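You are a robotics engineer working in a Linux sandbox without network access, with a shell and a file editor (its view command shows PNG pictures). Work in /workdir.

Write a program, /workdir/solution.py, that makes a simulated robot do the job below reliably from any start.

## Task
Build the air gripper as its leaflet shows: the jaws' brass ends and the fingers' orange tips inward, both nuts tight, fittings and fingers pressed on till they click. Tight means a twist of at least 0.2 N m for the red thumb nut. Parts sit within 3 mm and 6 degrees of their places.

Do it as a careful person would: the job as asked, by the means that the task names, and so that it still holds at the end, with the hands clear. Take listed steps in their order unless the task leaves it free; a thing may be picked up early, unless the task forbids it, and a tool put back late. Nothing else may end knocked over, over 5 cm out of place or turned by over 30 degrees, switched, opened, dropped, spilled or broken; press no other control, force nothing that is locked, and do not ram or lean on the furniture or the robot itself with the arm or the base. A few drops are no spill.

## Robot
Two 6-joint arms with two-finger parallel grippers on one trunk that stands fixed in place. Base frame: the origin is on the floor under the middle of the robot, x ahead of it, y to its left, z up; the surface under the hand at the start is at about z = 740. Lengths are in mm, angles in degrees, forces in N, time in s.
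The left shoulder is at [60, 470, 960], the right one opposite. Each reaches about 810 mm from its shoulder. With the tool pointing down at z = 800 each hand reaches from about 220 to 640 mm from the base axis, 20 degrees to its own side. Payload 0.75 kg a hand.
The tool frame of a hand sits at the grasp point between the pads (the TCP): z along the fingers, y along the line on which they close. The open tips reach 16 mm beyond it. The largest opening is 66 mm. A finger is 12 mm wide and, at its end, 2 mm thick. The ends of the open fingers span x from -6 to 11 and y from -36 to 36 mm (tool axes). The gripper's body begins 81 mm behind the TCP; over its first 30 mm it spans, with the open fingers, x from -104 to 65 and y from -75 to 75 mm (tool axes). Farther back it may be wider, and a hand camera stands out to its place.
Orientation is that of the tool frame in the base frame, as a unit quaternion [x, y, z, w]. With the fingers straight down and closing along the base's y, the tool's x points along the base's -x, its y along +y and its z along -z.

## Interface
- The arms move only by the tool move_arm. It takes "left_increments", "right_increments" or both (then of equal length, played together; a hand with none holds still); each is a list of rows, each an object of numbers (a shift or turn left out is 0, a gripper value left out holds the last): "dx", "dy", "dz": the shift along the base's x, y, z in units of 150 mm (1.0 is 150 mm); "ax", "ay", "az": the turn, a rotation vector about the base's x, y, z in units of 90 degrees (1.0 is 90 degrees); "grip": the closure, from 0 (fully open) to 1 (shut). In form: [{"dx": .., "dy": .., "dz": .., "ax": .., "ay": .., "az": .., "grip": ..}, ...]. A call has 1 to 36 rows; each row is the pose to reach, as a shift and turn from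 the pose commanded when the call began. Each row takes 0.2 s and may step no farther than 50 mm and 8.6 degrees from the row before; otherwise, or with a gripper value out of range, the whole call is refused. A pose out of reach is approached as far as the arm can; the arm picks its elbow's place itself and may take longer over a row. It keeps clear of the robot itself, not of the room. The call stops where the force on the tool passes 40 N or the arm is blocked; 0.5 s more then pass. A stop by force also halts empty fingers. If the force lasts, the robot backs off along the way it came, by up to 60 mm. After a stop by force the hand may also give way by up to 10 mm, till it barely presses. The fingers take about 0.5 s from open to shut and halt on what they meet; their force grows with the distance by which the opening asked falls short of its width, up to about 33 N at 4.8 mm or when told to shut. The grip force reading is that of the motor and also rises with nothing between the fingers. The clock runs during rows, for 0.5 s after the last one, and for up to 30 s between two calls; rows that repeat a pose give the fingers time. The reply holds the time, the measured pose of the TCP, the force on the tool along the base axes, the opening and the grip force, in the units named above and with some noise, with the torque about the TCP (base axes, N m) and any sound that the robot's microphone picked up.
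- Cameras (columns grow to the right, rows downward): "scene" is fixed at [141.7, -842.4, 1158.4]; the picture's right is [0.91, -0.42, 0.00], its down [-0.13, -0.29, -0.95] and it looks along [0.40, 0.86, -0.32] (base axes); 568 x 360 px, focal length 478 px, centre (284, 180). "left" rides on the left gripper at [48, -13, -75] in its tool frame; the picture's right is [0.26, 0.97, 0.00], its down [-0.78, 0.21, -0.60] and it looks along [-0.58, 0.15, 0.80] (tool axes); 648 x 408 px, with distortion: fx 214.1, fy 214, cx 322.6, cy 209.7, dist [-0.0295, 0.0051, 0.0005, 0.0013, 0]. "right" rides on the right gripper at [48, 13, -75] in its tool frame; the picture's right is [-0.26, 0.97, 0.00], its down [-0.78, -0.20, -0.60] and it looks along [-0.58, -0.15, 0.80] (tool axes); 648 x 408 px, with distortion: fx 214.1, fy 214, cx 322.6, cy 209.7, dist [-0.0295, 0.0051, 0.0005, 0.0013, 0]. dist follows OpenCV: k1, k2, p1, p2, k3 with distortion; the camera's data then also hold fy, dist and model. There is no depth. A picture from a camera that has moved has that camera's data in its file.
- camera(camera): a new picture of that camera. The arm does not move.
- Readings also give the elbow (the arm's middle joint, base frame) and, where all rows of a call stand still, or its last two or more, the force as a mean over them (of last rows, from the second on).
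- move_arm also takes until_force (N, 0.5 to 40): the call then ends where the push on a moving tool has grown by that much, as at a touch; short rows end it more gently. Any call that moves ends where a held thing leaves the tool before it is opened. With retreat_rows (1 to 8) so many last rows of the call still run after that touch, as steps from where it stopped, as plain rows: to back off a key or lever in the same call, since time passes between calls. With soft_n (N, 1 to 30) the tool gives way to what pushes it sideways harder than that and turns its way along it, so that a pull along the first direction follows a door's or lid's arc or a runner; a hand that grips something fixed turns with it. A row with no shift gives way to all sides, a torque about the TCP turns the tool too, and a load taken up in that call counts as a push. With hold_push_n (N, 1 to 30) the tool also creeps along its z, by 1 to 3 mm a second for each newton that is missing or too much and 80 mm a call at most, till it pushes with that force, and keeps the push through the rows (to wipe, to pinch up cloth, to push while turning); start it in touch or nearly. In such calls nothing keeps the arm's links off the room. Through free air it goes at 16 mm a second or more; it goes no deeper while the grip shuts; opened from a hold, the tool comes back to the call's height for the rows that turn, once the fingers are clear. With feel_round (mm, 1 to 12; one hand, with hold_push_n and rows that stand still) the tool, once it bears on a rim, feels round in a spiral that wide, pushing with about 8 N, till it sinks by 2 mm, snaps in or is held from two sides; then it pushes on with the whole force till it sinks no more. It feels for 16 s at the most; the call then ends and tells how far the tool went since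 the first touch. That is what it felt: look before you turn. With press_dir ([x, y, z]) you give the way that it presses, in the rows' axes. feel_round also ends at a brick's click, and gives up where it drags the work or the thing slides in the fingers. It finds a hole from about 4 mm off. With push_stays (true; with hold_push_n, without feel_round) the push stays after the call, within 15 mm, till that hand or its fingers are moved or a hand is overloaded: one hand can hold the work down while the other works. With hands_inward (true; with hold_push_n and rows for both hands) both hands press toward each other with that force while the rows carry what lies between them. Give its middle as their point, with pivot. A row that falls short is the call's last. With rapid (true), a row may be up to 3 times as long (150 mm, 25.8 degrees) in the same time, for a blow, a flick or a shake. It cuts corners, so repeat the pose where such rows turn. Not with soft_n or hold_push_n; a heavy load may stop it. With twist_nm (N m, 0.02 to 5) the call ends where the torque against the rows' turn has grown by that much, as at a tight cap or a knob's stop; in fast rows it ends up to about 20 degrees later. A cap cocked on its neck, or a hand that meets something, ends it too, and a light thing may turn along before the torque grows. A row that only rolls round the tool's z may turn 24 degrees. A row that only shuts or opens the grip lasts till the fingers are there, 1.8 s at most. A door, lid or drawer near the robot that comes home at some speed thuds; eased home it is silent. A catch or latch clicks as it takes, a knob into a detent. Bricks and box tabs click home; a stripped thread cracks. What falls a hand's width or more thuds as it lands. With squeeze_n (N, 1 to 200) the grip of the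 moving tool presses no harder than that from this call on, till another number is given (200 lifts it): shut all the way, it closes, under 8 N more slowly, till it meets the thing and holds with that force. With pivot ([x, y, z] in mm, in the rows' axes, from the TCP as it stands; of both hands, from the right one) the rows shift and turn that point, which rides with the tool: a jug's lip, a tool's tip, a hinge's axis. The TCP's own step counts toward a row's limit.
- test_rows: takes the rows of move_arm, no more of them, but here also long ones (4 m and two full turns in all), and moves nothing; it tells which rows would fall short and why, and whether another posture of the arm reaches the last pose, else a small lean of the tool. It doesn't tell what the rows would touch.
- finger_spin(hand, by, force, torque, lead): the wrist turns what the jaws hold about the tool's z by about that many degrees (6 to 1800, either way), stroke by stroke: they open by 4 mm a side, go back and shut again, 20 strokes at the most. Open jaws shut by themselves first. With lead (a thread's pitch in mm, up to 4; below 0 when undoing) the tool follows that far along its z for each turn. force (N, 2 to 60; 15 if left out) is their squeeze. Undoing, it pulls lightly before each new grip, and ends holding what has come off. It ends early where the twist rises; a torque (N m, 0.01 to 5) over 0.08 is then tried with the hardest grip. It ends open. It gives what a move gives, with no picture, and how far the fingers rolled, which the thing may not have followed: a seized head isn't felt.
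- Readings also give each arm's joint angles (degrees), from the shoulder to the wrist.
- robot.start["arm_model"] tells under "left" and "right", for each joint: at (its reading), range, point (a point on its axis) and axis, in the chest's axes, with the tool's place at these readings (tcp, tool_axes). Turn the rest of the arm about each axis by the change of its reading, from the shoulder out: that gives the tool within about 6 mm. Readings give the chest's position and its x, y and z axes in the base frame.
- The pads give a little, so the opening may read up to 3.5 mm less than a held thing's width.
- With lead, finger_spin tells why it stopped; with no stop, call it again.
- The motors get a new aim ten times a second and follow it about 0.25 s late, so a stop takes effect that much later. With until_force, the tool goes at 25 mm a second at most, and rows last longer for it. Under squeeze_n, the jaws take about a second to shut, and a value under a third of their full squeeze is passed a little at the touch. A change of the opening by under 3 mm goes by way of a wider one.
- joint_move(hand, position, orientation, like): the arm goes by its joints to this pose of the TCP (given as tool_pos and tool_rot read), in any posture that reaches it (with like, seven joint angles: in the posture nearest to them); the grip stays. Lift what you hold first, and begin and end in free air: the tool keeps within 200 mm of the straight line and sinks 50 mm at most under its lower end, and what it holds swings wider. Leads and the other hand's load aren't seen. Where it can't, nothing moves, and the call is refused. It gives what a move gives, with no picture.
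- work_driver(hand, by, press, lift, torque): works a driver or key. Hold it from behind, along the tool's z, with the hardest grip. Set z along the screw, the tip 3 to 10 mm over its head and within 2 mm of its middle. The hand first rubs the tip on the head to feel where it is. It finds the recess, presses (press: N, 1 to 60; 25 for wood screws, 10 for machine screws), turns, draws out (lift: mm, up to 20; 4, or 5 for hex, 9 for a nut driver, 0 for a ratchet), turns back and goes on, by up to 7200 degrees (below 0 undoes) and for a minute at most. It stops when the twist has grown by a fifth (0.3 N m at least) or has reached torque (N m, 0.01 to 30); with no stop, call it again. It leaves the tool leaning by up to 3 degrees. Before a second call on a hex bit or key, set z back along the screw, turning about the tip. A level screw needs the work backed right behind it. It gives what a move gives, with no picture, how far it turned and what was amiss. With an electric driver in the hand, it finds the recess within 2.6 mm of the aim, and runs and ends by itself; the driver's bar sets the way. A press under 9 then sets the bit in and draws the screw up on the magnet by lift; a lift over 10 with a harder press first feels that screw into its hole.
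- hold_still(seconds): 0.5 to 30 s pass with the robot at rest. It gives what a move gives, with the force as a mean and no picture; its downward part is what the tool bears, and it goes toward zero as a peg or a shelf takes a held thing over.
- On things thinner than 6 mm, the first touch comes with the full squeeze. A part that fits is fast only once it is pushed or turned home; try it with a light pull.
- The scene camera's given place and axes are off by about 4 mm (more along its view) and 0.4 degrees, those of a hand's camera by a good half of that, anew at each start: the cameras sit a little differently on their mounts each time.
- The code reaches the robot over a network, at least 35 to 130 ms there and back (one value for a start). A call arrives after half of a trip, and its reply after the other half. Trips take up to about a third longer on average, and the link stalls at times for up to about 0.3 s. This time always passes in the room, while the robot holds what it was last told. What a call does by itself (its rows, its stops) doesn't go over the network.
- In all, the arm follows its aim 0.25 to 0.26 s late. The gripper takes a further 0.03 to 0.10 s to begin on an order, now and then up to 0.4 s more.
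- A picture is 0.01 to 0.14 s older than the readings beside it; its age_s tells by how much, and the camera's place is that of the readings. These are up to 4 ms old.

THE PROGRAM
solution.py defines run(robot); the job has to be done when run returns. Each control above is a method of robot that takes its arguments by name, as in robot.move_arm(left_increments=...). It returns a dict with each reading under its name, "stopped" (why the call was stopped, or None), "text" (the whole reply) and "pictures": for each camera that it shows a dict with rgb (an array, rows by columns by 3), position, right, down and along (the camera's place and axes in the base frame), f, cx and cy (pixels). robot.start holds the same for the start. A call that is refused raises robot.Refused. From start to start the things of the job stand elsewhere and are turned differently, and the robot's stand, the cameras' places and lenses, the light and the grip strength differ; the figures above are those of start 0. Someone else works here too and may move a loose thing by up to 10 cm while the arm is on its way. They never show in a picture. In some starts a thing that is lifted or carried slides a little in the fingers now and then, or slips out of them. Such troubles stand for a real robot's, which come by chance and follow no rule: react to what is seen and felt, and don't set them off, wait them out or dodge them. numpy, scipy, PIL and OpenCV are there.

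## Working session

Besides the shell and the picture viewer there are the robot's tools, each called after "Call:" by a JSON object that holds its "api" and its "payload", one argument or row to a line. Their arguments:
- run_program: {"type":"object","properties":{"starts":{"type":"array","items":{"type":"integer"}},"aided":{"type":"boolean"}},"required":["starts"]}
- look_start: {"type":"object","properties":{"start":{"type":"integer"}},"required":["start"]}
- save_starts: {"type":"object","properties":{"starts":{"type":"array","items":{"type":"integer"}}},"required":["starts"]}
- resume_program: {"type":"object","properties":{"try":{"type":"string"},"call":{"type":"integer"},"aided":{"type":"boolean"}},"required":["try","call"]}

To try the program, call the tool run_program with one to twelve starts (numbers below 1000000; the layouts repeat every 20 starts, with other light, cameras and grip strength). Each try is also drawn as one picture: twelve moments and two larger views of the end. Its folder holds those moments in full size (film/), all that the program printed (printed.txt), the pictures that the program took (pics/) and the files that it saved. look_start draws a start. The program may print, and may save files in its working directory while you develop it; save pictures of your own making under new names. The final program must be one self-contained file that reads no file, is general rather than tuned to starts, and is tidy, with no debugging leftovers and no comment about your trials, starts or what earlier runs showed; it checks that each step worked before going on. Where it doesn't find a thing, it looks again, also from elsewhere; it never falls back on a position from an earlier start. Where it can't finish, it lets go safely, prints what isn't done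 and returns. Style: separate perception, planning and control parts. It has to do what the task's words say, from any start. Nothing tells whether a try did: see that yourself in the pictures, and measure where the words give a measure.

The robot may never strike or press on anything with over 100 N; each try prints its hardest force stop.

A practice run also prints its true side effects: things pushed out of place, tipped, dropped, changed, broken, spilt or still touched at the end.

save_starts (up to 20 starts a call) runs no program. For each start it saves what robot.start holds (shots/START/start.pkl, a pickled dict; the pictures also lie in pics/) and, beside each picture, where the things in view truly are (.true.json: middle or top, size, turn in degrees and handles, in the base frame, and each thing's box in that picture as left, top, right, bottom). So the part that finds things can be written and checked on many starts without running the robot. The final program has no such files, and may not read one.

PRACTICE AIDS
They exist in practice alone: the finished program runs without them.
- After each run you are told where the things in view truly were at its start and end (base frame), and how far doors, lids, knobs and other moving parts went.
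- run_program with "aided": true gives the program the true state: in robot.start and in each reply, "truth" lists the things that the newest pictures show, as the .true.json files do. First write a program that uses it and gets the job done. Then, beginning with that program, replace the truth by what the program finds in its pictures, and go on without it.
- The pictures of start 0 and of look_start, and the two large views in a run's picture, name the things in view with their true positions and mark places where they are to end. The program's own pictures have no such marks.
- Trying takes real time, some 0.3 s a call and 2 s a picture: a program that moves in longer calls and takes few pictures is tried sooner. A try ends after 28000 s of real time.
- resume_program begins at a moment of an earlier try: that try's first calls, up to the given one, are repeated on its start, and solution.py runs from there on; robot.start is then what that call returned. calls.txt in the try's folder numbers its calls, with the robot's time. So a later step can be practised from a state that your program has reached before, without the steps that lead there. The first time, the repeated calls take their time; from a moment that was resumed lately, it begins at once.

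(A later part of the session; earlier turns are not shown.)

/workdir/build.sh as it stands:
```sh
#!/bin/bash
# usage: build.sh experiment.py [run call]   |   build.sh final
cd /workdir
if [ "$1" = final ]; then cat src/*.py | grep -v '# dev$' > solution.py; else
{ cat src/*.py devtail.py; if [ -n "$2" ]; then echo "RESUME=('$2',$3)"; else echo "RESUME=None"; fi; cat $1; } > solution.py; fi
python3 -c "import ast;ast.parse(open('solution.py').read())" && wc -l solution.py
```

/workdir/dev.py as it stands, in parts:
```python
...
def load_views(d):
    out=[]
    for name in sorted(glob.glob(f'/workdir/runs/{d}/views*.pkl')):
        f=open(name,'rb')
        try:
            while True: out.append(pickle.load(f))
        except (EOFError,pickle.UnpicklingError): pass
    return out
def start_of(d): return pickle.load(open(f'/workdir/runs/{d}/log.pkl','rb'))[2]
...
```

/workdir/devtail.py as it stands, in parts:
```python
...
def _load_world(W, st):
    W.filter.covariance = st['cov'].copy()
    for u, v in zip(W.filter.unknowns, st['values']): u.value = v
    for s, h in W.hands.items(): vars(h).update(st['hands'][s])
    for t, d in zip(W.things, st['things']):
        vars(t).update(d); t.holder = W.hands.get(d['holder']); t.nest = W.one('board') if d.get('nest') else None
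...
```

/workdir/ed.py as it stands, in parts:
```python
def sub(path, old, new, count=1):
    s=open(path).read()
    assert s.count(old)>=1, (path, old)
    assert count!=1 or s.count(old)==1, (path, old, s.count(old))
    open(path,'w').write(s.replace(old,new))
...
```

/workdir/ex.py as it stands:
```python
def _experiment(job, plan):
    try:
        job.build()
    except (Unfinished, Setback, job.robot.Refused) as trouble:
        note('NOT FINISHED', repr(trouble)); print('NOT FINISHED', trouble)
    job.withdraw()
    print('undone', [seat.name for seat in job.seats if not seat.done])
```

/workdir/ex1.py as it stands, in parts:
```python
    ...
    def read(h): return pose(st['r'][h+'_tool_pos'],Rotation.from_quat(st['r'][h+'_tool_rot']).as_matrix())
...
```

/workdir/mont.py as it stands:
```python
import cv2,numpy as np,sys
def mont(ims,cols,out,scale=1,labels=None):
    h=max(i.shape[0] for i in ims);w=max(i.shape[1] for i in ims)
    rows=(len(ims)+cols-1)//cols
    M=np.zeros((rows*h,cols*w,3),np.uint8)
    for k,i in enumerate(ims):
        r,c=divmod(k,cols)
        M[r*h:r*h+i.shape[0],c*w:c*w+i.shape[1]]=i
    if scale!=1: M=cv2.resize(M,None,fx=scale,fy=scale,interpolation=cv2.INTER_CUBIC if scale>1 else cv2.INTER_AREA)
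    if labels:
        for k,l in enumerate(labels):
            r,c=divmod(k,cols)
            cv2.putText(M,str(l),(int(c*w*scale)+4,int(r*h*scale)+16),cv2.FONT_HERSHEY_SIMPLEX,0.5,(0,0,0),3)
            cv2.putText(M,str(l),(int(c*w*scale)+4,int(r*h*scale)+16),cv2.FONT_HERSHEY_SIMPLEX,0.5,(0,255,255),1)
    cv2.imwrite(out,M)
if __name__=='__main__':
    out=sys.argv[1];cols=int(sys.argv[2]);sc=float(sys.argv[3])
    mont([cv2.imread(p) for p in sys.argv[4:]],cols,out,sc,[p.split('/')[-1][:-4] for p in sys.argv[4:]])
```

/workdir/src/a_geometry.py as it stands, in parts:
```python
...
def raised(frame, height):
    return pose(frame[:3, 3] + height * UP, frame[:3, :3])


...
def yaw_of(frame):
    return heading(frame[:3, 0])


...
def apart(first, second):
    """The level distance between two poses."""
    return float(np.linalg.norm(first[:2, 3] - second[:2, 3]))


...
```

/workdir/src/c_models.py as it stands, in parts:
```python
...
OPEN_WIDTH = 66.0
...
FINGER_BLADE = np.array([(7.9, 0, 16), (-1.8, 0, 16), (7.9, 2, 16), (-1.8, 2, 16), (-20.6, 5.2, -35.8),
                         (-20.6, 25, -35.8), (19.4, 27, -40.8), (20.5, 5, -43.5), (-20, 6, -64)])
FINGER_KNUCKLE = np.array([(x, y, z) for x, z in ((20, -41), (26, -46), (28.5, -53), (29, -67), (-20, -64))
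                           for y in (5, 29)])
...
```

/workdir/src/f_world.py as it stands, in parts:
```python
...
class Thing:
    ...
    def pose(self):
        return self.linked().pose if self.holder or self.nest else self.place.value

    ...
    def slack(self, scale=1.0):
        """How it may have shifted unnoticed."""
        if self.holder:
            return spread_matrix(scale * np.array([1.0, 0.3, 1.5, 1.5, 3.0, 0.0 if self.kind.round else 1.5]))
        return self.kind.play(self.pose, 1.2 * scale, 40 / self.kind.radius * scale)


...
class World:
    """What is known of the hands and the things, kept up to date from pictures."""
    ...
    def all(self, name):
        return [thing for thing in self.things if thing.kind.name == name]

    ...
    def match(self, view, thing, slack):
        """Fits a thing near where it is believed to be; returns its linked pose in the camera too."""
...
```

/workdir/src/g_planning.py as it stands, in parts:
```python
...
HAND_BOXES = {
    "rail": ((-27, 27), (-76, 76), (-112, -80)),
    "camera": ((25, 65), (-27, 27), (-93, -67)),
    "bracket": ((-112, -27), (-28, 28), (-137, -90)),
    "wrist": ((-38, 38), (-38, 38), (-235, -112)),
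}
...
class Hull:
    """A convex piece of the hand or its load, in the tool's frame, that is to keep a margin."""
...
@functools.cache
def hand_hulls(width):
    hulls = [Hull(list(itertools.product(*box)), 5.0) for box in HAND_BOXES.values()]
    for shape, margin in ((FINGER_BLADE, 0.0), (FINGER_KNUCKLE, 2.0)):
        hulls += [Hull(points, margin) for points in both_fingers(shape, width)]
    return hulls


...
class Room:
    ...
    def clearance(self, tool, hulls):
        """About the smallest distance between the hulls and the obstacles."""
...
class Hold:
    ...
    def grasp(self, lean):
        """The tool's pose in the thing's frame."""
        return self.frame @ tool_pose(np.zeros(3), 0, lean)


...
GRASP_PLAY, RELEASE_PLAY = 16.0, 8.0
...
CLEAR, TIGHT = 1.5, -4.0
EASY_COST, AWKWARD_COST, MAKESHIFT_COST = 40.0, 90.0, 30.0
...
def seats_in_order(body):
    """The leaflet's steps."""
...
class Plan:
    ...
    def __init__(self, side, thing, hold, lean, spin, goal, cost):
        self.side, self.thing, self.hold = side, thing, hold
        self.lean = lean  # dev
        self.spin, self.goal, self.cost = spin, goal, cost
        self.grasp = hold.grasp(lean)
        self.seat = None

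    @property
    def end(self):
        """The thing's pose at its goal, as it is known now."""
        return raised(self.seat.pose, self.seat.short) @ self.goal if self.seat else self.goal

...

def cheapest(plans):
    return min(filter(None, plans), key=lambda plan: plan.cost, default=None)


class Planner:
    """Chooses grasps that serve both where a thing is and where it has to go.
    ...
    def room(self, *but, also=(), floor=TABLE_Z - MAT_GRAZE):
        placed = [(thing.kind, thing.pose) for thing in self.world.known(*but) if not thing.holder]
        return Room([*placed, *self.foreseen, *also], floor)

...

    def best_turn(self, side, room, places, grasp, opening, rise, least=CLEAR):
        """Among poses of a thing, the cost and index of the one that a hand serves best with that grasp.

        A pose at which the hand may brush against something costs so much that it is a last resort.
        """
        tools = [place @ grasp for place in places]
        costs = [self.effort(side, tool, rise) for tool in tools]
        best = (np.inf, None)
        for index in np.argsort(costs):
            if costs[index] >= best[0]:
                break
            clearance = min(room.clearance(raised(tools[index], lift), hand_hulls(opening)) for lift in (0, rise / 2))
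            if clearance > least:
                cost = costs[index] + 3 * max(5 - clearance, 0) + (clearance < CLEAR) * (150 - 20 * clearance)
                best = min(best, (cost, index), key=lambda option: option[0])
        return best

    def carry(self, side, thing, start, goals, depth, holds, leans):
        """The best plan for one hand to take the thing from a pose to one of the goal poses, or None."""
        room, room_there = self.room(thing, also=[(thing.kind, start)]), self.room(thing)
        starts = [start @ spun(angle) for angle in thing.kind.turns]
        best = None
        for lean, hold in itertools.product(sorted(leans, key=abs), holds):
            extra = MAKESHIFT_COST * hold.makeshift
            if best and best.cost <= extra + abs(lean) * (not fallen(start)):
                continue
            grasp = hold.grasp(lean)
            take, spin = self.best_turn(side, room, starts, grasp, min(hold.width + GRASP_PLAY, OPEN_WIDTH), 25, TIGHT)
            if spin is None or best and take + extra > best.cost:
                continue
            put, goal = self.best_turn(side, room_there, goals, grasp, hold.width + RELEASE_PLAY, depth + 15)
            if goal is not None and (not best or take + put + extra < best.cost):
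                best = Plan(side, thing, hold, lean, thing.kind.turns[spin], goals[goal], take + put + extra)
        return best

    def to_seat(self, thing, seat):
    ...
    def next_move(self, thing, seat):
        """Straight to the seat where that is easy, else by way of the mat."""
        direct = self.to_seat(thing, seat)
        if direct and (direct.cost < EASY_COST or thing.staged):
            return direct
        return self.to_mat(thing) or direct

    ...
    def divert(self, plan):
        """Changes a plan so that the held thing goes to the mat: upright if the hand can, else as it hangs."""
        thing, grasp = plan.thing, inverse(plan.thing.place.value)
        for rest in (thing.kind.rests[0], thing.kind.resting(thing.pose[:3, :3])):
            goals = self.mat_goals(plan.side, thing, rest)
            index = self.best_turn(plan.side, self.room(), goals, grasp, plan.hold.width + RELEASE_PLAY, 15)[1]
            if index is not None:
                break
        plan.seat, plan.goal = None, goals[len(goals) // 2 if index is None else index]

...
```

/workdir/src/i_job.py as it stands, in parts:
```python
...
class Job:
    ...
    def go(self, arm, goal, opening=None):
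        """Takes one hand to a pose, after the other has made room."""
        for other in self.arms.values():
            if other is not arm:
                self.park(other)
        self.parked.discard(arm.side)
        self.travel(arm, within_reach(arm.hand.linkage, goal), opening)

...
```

```bash
cd /workdir && cat t46.py; cat ed.py; cat > t52.py <<'E'
from dev import *
from dev import _load_world
import re,collections
from multiprocessing import Pool
def one(run):
    run=run[5:]; res=[]
    notes=open(f'runs/{run}/notes.txt').read().split('\n')
    V=load_views(run)
    W=World(start_of(run)); k=0
    for j,l in enumerate(notes):
        if 'SEATED' in l: k+=1
        if 'PLAN' in l and ' seat ' in l and k<5:
            call=int(re.match(r'\[(\d+)',l).group(1))
            v=[v for v in V if v['call']<=call][-1]
            _load_world(W,v['world'])
            seats=seats_in_order(W.one('body')); seat=seats[k]
            P=Planner(W)
            spare=[t for t in W.all(seat.name) if all(apart(t.pose,s.pose)>10 for s in seats[:k])]
            plans=list(filter(None,(P.next_move(t,seat) for t in spare)))
            p=min(plans,key=lambda p:(not p.seat,p.cost))
            put=p.end@p.grasp; room=P.room(p.thing)
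            res.append(f"{seat.name[:3]} {p.lean} {'S' if p.seat else 'MAT'} y{yaw_of(put):.0f} c{p.cost:.0f} cl{room.clearance(put,hand_hulls(p.hold.width-1)):.1f} sl{W.hands['right'].linkage.slack(put):.0f}")
    return run[-3:]+' '+' | '.join(res)
with Pool(4) as p:
    for r in p.map(one,sorted(glob.glob('runs/033_*'))+sorted(glob.glob('runs/029_*'))): print(r)
E
time python3 t52.py
```

```text
from dev import *
from dev import _versus
from t4 import lean_of
import dev
for a in sys.argv[1:]:
  run,name,calls=a.split(':');calls=list(map(int,calls.split(',')))
  for v in load_views(run):
    if v['call'] not in calls: continue
    W,view=restored(run,v);t0=time.time();t=W.one(name);t.known=False
    best={}
    for g in W.guesses(view,t.kind,True):
        m,_,p=W.trial(view,t.kind,g);k=round(tilt_of(p));best[k]=max(best.get(k,0),round(float(m),2))
    W.find(view,name,thorough=True);print(run,v['call'],best,round(time.time()-t0),_versus(t,v['truth']))
    if t.known:
        P=Planner(W);seat=[s for s in seats_in_order(W.one('body')) if s.name==name][0];t.staged=False
        for _ in range(4):
            t0=time.time();p=P.next_move(t,seat);print('     ',lean_of(p),p and ('seat' if p.seat else round(tilt_of(p.goal))),round(time.time()-t0),'s')
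            if not p or p.seat or not lies(p.goal): break
            t.place.value=p.goal;t.staged=True
def sub(path, old, new, count=1):
    s=open(path).read()
    assert s.count(old)>=1, (path, old)
    assert count!=1 or s.count(old)==1, (path, old, s.count(old))
    open(path,'w').write(s.replace(old,new))
def between(path, a, b, new):
    s=open(path).read();i=s.index(a);j=s.index(b,i) if b else len(s)
    open(path,'w').write(s[:i]+new+s[j:])
A,B,C,D,E,F,G,H,I=['/workdir/src/'+n+'.py' for n in 'a_geometry b_shapes c_models d_vision e_filter f_world g_planning h_control i_job'.split()]
441 fit 24 S y-136 c33 cl4.1 sl132 | fit 0 S y-166 c2 cl6.0 sl77 | sen 16 S y-106 c32 cl1.2 sl24 | sen 0 S y-106 c3 cl6.2 sl74 | pis 0 S y-136 c13 cl3.0 sl26
443 fit 24 S y-149 c38 cl4.1 sl123 | fit 0 S y-164 c1 cl6.0 sl69 | sen 20 S y-104 c35 cl-0.5 sl29 | sen 0 S y-104 c3 cl6.2 sl67 | pis 4 S y-149 c13 cl2.6 sl34
444 fit 0 S y-165 c2 cl6.0 sl37 | fit 12 S y-165 c14 cl5.0 sl109 | sen 20 S y-105 c35 cl-0.5 sl28 | sen 16 S y-120 c21 cl5.7 sl114 | pis 4 S y-150 c14 cl2.6 sl33
447 fit 24 S y-150 c34 cl4.1 sl121 | fit 0 S y-165 c2 cl6.0 sl66 | sen 20 S y-105 c39 cl-0.5 sl26 | sen 0 S y-105 c4 cl6.2 sl62 | pis 4 S y-150 c15 cl2.6 sl31
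448 fit 20 S y-150 c27 cl4.4 sl108 | fit 24 S y-150 c32 cl4.1 sl155 | sen 20 S y-105 c37 cl-0.5 sl28 | sen 0 S y-106 c3 cl6.2 sl65 | pis 4 S y-150 c14 cl2.6 sl33 | pis 4 S y-150 c13 cl2.6 sl33
449 fit 0 S y-166 c2 cl6.0 sl39 | fit 0 S y-165 c1 cl6.0 sl72 | sen 20 S y-105 c34 cl-0.5 sl31 | sen 0 S y-105 c3 cl6.2 sl69 | pis 4 S y-135 c13 cl2.6 sl36
450 fit 12 S y-150 c14 cl5.0 sl83 | fit 20 S y-150 c26 cl4.4 sl143 | sen 28 S y-90 c35 cl4.9 sl35 | sen 0 S y-105 c3 cl6.2 sl67 | pis 4 S y-150 c13 cl2.6 sl35 | pis 4 S y-150 c13 cl2.6 sl35
453 fit 16 S y-150 c21 cl4.7 sl91 | fit 0 S y-165 c2 cl6.0 sl66 | sen 28 S y-90 c37 cl4.9 sl29 | sen 0 S y-105 c3 cl6.2 sl62 | pis 4 S y-150 c15 cl2.6 sl30
455 fit 24 S y-150 c33 cl4.1 sl126 | fit 0 S y-166 c2 cl6.0 sl72 | sen 20 S y-106 c34 cl-0.5 sl32 | sen 0 S y-106 c2 cl6.2 sl70 | pis 4 S y-151 c13 cl2.6 sl37
456 fit 0 S y-165 c2 cl6.0 sl43 | fit 0 S y-165 c2 cl6.0 sl75 | sen 20 S y-105 c32 cl-0.5 sl35 | sen 0 S y-105 c4 cl6.2 sl72 | pis 4 S y-150 c13 cl2.6 sl40
458 fit 12 S y-149 c14 cl5.0 sl78 | fit 24 S y-149 c33 cl4.1 sl152 | sen 24 S y-104 c36 cl-1.6 sl36 | sen 0 MAT y-135 c3 cl30.5 sl206 | sen 0 S y-105 c3 cl6.2 sl62 | pis 4 S y-150 c15 cl2.6 sl30
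459 fit 0 S y-165 c3 cl6.0 sl34 | fit 0 S y-165 c2 cl6.0 sl66 | sen 20 S y-105 c39 cl-0.5 sl25 | sen 0 S y-105 c3 cl6.2 sl62 | pis 4 S y-150 c15 cl2.6 sl30
421 fit 24 S y-136 c33 cl4.1 sl132 | fit 0 S y-166 c2 cl6.0 sl77 | sen 16 S y-106 c32 cl1.2 sl24 | sen 0 S y-106 c3 cl6.2 sl73 | pis 0 S y-136 c13 cl3.0 sl26
423 fit 24 S y-149 c37 cl4.1 sl123 | fit 0 S y-164 c2 cl6.0 sl69 | sen 20 S y-104 c35 cl-0.5 sl29 | sen 0 S y-105 c3 cl6.2 sl67 | pis 4 S y-150 c13 cl2.6 sl35
426 fit 16 S y-149 c25 cl4.7 sl89 | fit 0 S y-164 c2 cl6.0 sl62 | sen 0 MAT y-150 c1 cl30.5 sl239 | sen 0 S y-104 c3 cl6.2 sl58 | pis 4 S y-149 c17 cl2.6 sl27
428 fit 20 S y-150 c27 cl4.4 sl109 | fit 24 S y-150 c32 cl4.1 sl155 | sen 20 S y-105 c36 cl-0.5 sl29 | sen 0 S y-105 c3 cl6.2 sl66 | pis 4 S y-150 c13 cl2.6 sl34
429 fit 0 S y-165 c2 cl6.0 sl40 | fit 0 S y-165 c2 cl6.0 sl72 | sen 20 S y-105 c34 cl-0.5 sl31 | sen 0 S y-106 c2 cl6.2 sl69 | pis 4 S y-135 c12 cl2.6 sl36
430 fit 12 S y-150 c14 cl5.0 sl83 | fit 20 S y-150 c25 cl4.4 sl144 | sen 28 S y-90 c35 cl4.9 sl35 | sen 0 S y-105 c3 cl6.2 sl68 | pis 4 S y-150 c13 cl2.6 sl36
431 fit 0 S y-165 c3 cl6.0 sl33 | fit 0 S y-165 c2 cl6.0 sl64 | sen 0 MAT y-150 c1 cl30.5 sl166 | sen 0 S y-105 c3 cl6.2 sl61 | pis 4 S y-150 c16 cl2.6 sl29
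432 fit 0 S y-165 c2 cl6.0 sl41 | fit 0 S y-165 c1 cl6.0 sl72 | sen 20 S y-105 c33 cl-0.5 sl32 | sen 0 S y-105 c3 cl6.2 sl69 | pis 4 S y-150 c14 cl2.6 sl37
434 fit 24 S y-150 c34 cl4.1 sl124 | fit 0 S y-165 c2 cl6.0 sl71 | sen 20 S y-105 c36 cl-0.5 sl30 | sen 0 S y-105 c3 cl6.2 sl67 | pis 4 S y-150 c13 cl2.6 sl35
437 fit 28 S y-151 c40 cl3.9 sl143 | fit 0 S y-165 c3 cl6.0 sl75 | sen 16 S y-106 c32 cl1.2 sl24 | sen 0 S y-105 c2 cl6.2 sl72 | pis 4 S y-150 c12 cl2.6 sl41 | pis 0 S y-150 c12 cl3.0 sl26
438 fit 12 S y-149 c14 cl5.0 sl78 | fit 24 S y-149 c33 cl4.1 sl152 | sen 24 S y-105 c36 cl-1.6 sl37 | sen 0 MAT y-135 c4 cl30.5 sl206 | sen 0 S y-104 c3 cl6.2 sl62 | pis 4 S y-149 c15 cl2.6 sl30
439 fit 0 S y-165 c2 cl6.0 sl34 | fit 0 S y-165 c1 cl6.0 sl64 | sen 20 S y-105 c40 cl-0.5 sl24 | sen 0 S y-105 c3 cl6.2 sl61 | pis 4 S y-150 c15 cl2.6 sl29
real	0m14.106s
user	0m26.443s
sys	0m0.714s
```

```bash
cd /workdir && python3 - <<'E'
from ed import *
sub(G,'''def hand_hulls(width):
    hulls = [Hull(list(itertools.product(*box)), 5.0) for box in HAND_BOXES.values()]
    for shape, margin in ((FINGER_BLADE, 0.0), (FINGER_KNUCKLE, 2.0)):
''','''def hand_hulls(*widths):
    """The hand with its fingers at each of these openings."""
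    hulls = [Hull(list(itertools.product(*box)), 5.0) for box in HAND_BOXES.values()]
    for width, (shape, margin) in itertools.product(widths, ((FINGER_BLADE, 0.0), (FINGER_KNUCKLE, 2.0))):
''')
sub(G,'def best_turn(self, side, room, places, grasp, opening, rise, least=CLEAR):','def best_turn(self, side, room, places, grasp, hulls, rise, least=CLEAR):')
sub(G,'raised(tools[index], lift), hand_hulls(opening)) for','raised(tools[index], lift), hulls) for')
sub(G,'''            grasp = hold.grasp(lean)
            take, spin = self.best_turn(side, room, starts, grasp, min(hold.width + GRASP_PLAY, OPEN_WIDTH), 25, TIGHT)
''','''            grasp, open_hand = hold.grasp(lean), hand_hulls(min(hold.width + GRASP_PLAY, OPEN_WIDTH))
            take, spin = self.best_turn(side, room, starts, grasp, open_hand, 25, TIGHT)
''')
sub(G,'goals, grasp, hold.width + RELEASE_PLAY, depth + 15)','goals, grasp, releasing_hand(thing, hold), depth + 15)')
sub(G,'goals, grasp, plan.hold.width + RELEASE_PLAY, 15)[1]','goals, grasp, releasing_hand(thing, plan.hold), 15)[1]')
sub(G,'''def cheapest(plans):''','''def releasing_hand(thing, hold):
    """The room that the hand takes as it lets go. At a small part, a stud can come between the fingers."""
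    return hand_hulls(hold.width + RELEASE_PLAY, *[hold.width] * thing.kind.small)


def cheapest(plans):''')
E
python3 t52.py | cut -d'|' -f3-4
```

```text
 sen 20 S y-91 c36 cl5.2 sl23 | sen 0 S y-106 c3 cl6.2 sl74 
 sen 0 MAT y-135 c1 cl30.5 sl297 | sen 0 S y-104 c3 cl6.2 sl67 
 sen 28 S y-90 c37 cl4.9 sl32 | sen 16 S y-120 c21 cl5.7 sl114 
 sen 0 MAT y-135 c1 cl30.5 sl226 | sen 0 S y-105 c4 cl6.2 sl62 
 sen 0 MAT y-135 c1 cl30.5 sl163 | sen 0 S y-106 c3 cl6.2 sl65 
 sen 24 S y-90 c39 cl5.0 sl27 | sen 0 S y-105 c3 cl6.2 sl69 
 sen 28 S y-90 c35 cl4.9 sl35 | sen 0 S y-105 c3 cl6.2 sl67 
 sen 28 S y-90 c37 cl4.9 sl29 | sen 0 S y-105 c3 cl6.2 sl62 
 sen 24 S y-91 c39 cl5.0 sl28 | sen 0 S y-106 c2 cl6.2 sl70 
 sen 20 S y-90 c36 cl5.2 sl22 | sen 0 S y-105 c4 cl6.2 sl72 
 sen 28 S y-89 c37 cl4.9 sl29 | sen 0 MAT y-135 c3 cl30.5 sl206 
 sen 0 MAT y-150 c1 cl30.5 sl240 | sen 0 S y-105 c3 cl6.2 sl62 
 sen 20 S y-91 c36 cl5.2 sl23 | sen 0 S y-106 c3 cl6.2 sl73 
 sen 0 MAT y-135 c1 cl30.5 sl298 | sen 0 S y-105 c3 cl6.2 sl67 
 sen 0 MAT y-150 c1 cl30.5 sl239 | sen 0 S y-104 c3 cl6.2 sl58 
 sen 0 MAT y-135 c1 cl30.5 sl163 | sen 0 S y-105 c3 cl6.2 sl66 
 sen 24 S y-90 c39 cl5.0 sl27 | sen 0 S y-106 c2 cl6.2 sl69 
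 sen 28 S y-90 c35 cl4.9 sl35 | sen 0 S y-105 c3 cl6.2 sl68 
 sen 0 MAT y-150 c1 cl30.5 sl166 | sen 0 S y-105 c3 cl6.2 sl61 
 sen 24 S y-90 c39 cl5.0 sl28 | sen 0 S y-105 c3 cl6.2 sl69 
 sen 0 MAT y-150 c1 cl30.5 sl191 | sen 0 S y-105 c3 cl6.2 sl67 
 sen 20 S y-91 c37 cl5.2 sl23 | sen 0 S y-105 c2 cl6.2 sl72 
 sen 28 S y-90 c36 cl4.9 sl30 | sen 0 MAT y-135 c4 cl30.5 sl206 
 sen 0 MAT y-150 c1 cl30.5 sl209 | sen 0 S y-105 c3 cl6.2 sl61 
```

```bash
cd /workdir && python3 - <<'E'
from ed import *
sub(G,'''        """Straight to the seat where that is easy, else by way of the mat."""
        direct = self.to_seat(thing, seat)
        if direct and (direct.cost < EASY_COST or thing.staged):''','''        """Straight to the seat where that is easy, else by way of the mat, which does less for a round part."""
        direct = self.to_seat(thing, seat)
        if direct and (direct.cost < EASY_COST + 15 * thing.kind.round or thing.staged):''')
E
python3 t52.py; grep -h "PLAN nut" runs/033_*/notes.txt runs/029_*/notes.txt | awk '{print $NF, $(NF-1)}' | sort -n | uniq -c
```

```text
441 fit 24 S y-136 c33 cl4.1 sl132 | fit 0 S y-166 c2 cl6.0 sl77 | sen 20 S y-91 c36 cl5.2 sl23 | sen 0 S y-106 c3 cl6.2 sl74 | pis 0 S y-136 c13 cl3.0 sl26
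443 fit 24 S y-149 c38 cl4.1 sl123 | fit 0 S y-164 c1 cl6.0 sl69 | sen 24 S y-89 c41 cl5.0 sl25 | sen 0 S y-104 c3 cl6.2 sl67 | pis 4 S y-149 c13 cl2.6 sl34
444 fit 0 S y-165 c2 cl6.0 sl37 | fit 12 S y-165 c14 cl5.0 sl109 | sen 28 S y-90 c37 cl4.9 sl32 | sen 16 S y-120 c21 cl5.7 sl114 | pis 4 S y-150 c14 cl2.6 sl33
447 fit 24 S y-150 c34 cl4.1 sl121 | fit 0 S y-165 c2 cl6.0 sl66 | sen -28 S y90 c43 cl4.8 sl33 | sen 0 S y-105 c4 cl6.2 sl62 | pis 4 S y-150 c15 cl2.6 sl31
448 fit 20 S y-150 c27 cl4.4 sl108 | fit 24 S y-150 c32 cl4.1 sl155 | sen -24 S y90 c43 cl5.1 sl27 | sen 0 S y-106 c3 cl6.2 sl65 | pis 4 S y-150 c14 cl2.6 sl33 | pis 4 S y-150 c13 cl2.6 sl33
449 fit 0 S y-166 c2 cl6.0 sl39 | fit 0 S y-165 c1 cl6.0 sl72 | sen 24 S y-90 c39 cl5.0 sl27 | sen 0 S y-105 c3 cl6.2 sl69 | pis 4 S y-135 c13 cl2.6 sl36
450 fit 12 S y-150 c14 cl5.0 sl83 | fit 20 S y-150 c26 cl4.4 sl143 | sen 28 S y-90 c35 cl4.9 sl35 | sen 0 S y-105 c3 cl6.2 sl67 | pis 4 S y-150 c13 cl2.6 sl35 | pis 4 S y-150 c13 cl2.6 sl35
453 fit 16 S y-150 c21 cl4.7 sl91 | fit 0 S y-165 c2 cl6.0 sl66 | sen 28 S y-90 c37 cl4.9 sl29 | sen 0 S y-105 c3 cl6.2 sl62 | pis 4 S y-150 c15 cl2.6 sl30
455 fit 24 S y-150 c33 cl4.1 sl126 | fit 0 S y-166 c2 cl6.0 sl72 | sen 24 S y-91 c39 cl5.0 sl28 | sen 0 S y-106 c2 cl6.2 sl70 | pis 4 S y-151 c13 cl2.6 sl37
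456 fit 0 S y-165 c2 cl6.0 sl43 | fit 0 S y-165 c2 cl6.0 sl75 | sen 20 S y-90 c36 cl5.2 sl22 | sen 0 S y-105 c4 cl6.2 sl72 | pis 4 S y-150 c13 cl2.6 sl40
458 fit 12 S y-149 c14 cl5.0 sl78 | fit 24 S y-149 c33 cl4.1 sl152 | sen 28 S y-89 c37 cl4.9 sl29 | sen -28 S y91 c41 cl4.8 sl32 | sen 0 S y-105 c3 cl6.2 sl62 | pis 4 S y-150 c15 cl2.6 sl30
459 fit 0 S y-165 c3 cl6.0 sl34 | fit 0 S y-165 c2 cl6.0 sl66 | sen -28 S y90 c44 cl4.8 sl32 | sen 0 S y-105 c3 cl6.2 sl62 | pis 4 S y-150 c15 cl2.6 sl30
421 fit 24 S y-136 c33 cl4.1 sl132 | fit 0 S y-166 c2 cl6.0 sl77 | sen 20 S y-91 c36 cl5.2 sl23 | sen 0 S y-106 c3 cl6.2 sl73 | pis 0 S y-136 c13 cl3.0 sl26
423 fit 24 S y-149 c37 cl4.1 sl123 | fit 0 S y-164 c2 cl6.0 sl69 | sen 24 S y-89 c41 cl5.0 sl25 | sen 0 S y-105 c3 cl6.2 sl67 | pis 4 S y-150 c13 cl2.6 sl35
426 fit 16 S y-149 c25 cl4.7 sl89 | fit 0 S y-164 c2 cl6.0 sl62 | sen -28 S y91 c46 cl4.8 sl29 | sen 0 S y-104 c3 cl6.2 sl58 | pis 4 S y-149 c17 cl2.6 sl27
428 fit 20 S y-150 c27 cl4.4 sl109 | fit 24 S y-150 c32 cl4.1 sl155 | sen -24 S y90 c42 cl5.1 sl28 | sen 0 S y-105 c3 cl6.2 sl66 | pis 4 S y-150 c13 cl2.6 sl34
429 fit 0 S y-165 c2 cl6.0 sl40 | fit 0 S y-165 c2 cl6.0 sl72 | sen 24 S y-90 c39 cl5.0 sl27 | sen 0 S y-106 c2 cl6.2 sl69 | pis 4 S y-135 c12 cl2.6 sl36
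430 fit 12 S y-150 c14 cl5.0 sl83 | fit 20 S y-150 c25 cl4.4 sl144 | sen 28 S y-90 c35 cl4.9 sl35 | sen 0 S y-105 c3 cl6.2 sl68 | pis 4 S y-150 c13 cl2.6 sl36
431 fit 0 S y-165 c3 cl6.0 sl33 | fit 0 S y-165 c2 cl6.0 sl64 | sen -28 S y90 c45 cl4.8 sl31 | sen 0 S y-105 c3 cl6.2 sl61 | pis 4 S y-150 c16 cl2.6 sl29
432 fit 0 S y-165 c2 cl6.0 sl41 | fit 0 S y-165 c1 cl6.0 sl72 | sen 24 S y-90 c39 cl5.0 sl28 | sen 0 S y-105 c3 cl6.2 sl69 | pis 4 S y-150 c14 cl2.6 sl37
434 fit 24 S y-150 c34 cl4.1 sl124 | fit 0 S y-165 c2 cl6.0 sl71 | sen -24 S y90 c41 cl5.1 sl29 | sen 0 S y-105 c3 cl6.2 sl67 | pis 4 S y-150 c13 cl2.6 sl35
437 fit 28 S y-151 c40 cl3.9 sl143 | fit 0 S y-165 c3 cl6.0 sl75 | sen 20 S y-91 c37 cl5.2 sl23 | sen 0 S y-105 c2 cl6.2 sl72 | pis 4 S y-150 c12 cl2.6 sl41 | pis 0 S y-150 c12 cl3.0 sl26
438 fit 12 S y-149 c14 cl5.0 sl78 | fit 24 S y-149 c33 cl4.1 sl152 | sen 28 S y-90 c36 cl4.9 sl30 | sen -28 S y90 c42 cl4.8 sl33 | sen 0 S y-104 c3 cl6.2 sl62 | pis 4 S y-149 c15 cl2.6 sl30
439 fit 0 S y-165 c2 cl6.0 sl34 | fit 0 S y-165 c1 cl6.0 sl64 | sen -28 S y90 c44 cl4.8 sl31 | sen 0 S y-105 c3 cl6.2 sl61 | pis 4 S y-150 c15 cl2.6 sl29
      4 0 seat
      1 2 seat
      1 3 seat
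      1 4 seat
      2 5 seat
      1 6 0)
      1 7 0)
      3 11 0)
      2 12 seat
      3 13 seat
      1 14 0)
      2 14 seat
      3 16 seat
     10 17 seat
      1 18 seat
      1 19 seat
      2 20 seat
      5 21 seat
      2 22 seat
      1 23 seat
      1 25 seat
      1 26 seat
      1 28 seat
      1 29 seat
      1 32 seat
      1 33 seat
      1 39 seat
```

```bash
cd /workdir && cat > t53.py <<'E'
from dev import *
from dev import _load_world
import re
for run in sorted(glob.glob('runs/033_*'))+sorted(glob.glob('runs/029_*')):
    run=run[5:]
    notes=open(f'runs/{run}/notes.txt').read().split('\n'); k=9
    for l in notes:
        if 'TIGHT' in l: k+=1
        if 'PLAN nut' in l and ' seat ' not in l:
            V=load_views(run); W=World(start_of(run))
            call=int(re.match(r'\[(\d+)',l).group(1))
            _load_world(W,[v for v in V if v['call']<=call][-1]['world'])
            seats=seats_in_order(W.one('body')); P=Planner(W)
            print(run,l,[(p.lean,round(p.cost)) if p else None for p in (P.to_seat(t,seats[k]) for t in W.all('nut') if t.pose[2,3]<780)])
E
python3 t53.py; ./build.sh ex.py; cp -r src old/src_034
```

```text
033_start449 [384 668s] PLAN nut left lean 10  yaw 141 (array([320., -40.]), 0) 11 [(28, 43)]
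033_start456 [374 662s] PLAN nut left lean 10  yaw 133 (array([330., -50.]), 0) 11 [(28, 43)]
029_start429 [447 836s] PLAN nut left lean 10  yaw 142 (array([320., -40.]), 0) 11 [(28, 42)]
029_start431 [259 394s] PLAN nut left lean 5  yaw 135 (array([330., -50.]), 0) 7 [(28, 46), None]
029_start431 [370 648s] PLAN nut left lean 10  yaw 135 (array([330., -50.]), 0) 14 [None]
029_start434 [368 635s] PLAN nut left lean 5  yaw 132 (array([330., -50.]), 0) 6 [(28, 44)]
2476 solution.py
```

```bash
cd /workdir && python3 - <<'E'
from ed import *
sub(G,'''        """Straight to the seat where that is easy, else by way of the mat, which does less for a round part."""
        direct = self.to_seat(thing, seat)
        if direct and (direct.cost < EASY_COST + 15 * thing.kind.round or thing.staged):''','''        """Straight to the seat where that is easy, else by way of the mat, on which a thin stem stands badly."""
        direct, on_stem = self.to_seat(thing, seat), seat.name in ("fitting", "sensor")
        if direct and (direct.cost < EASY_COST + 15 * on_stem or thing.staged):''')
E
./build.sh ex.py; rm -r old/src_034; cp -r src old/src_034
```

```text
2476 solution.py
```

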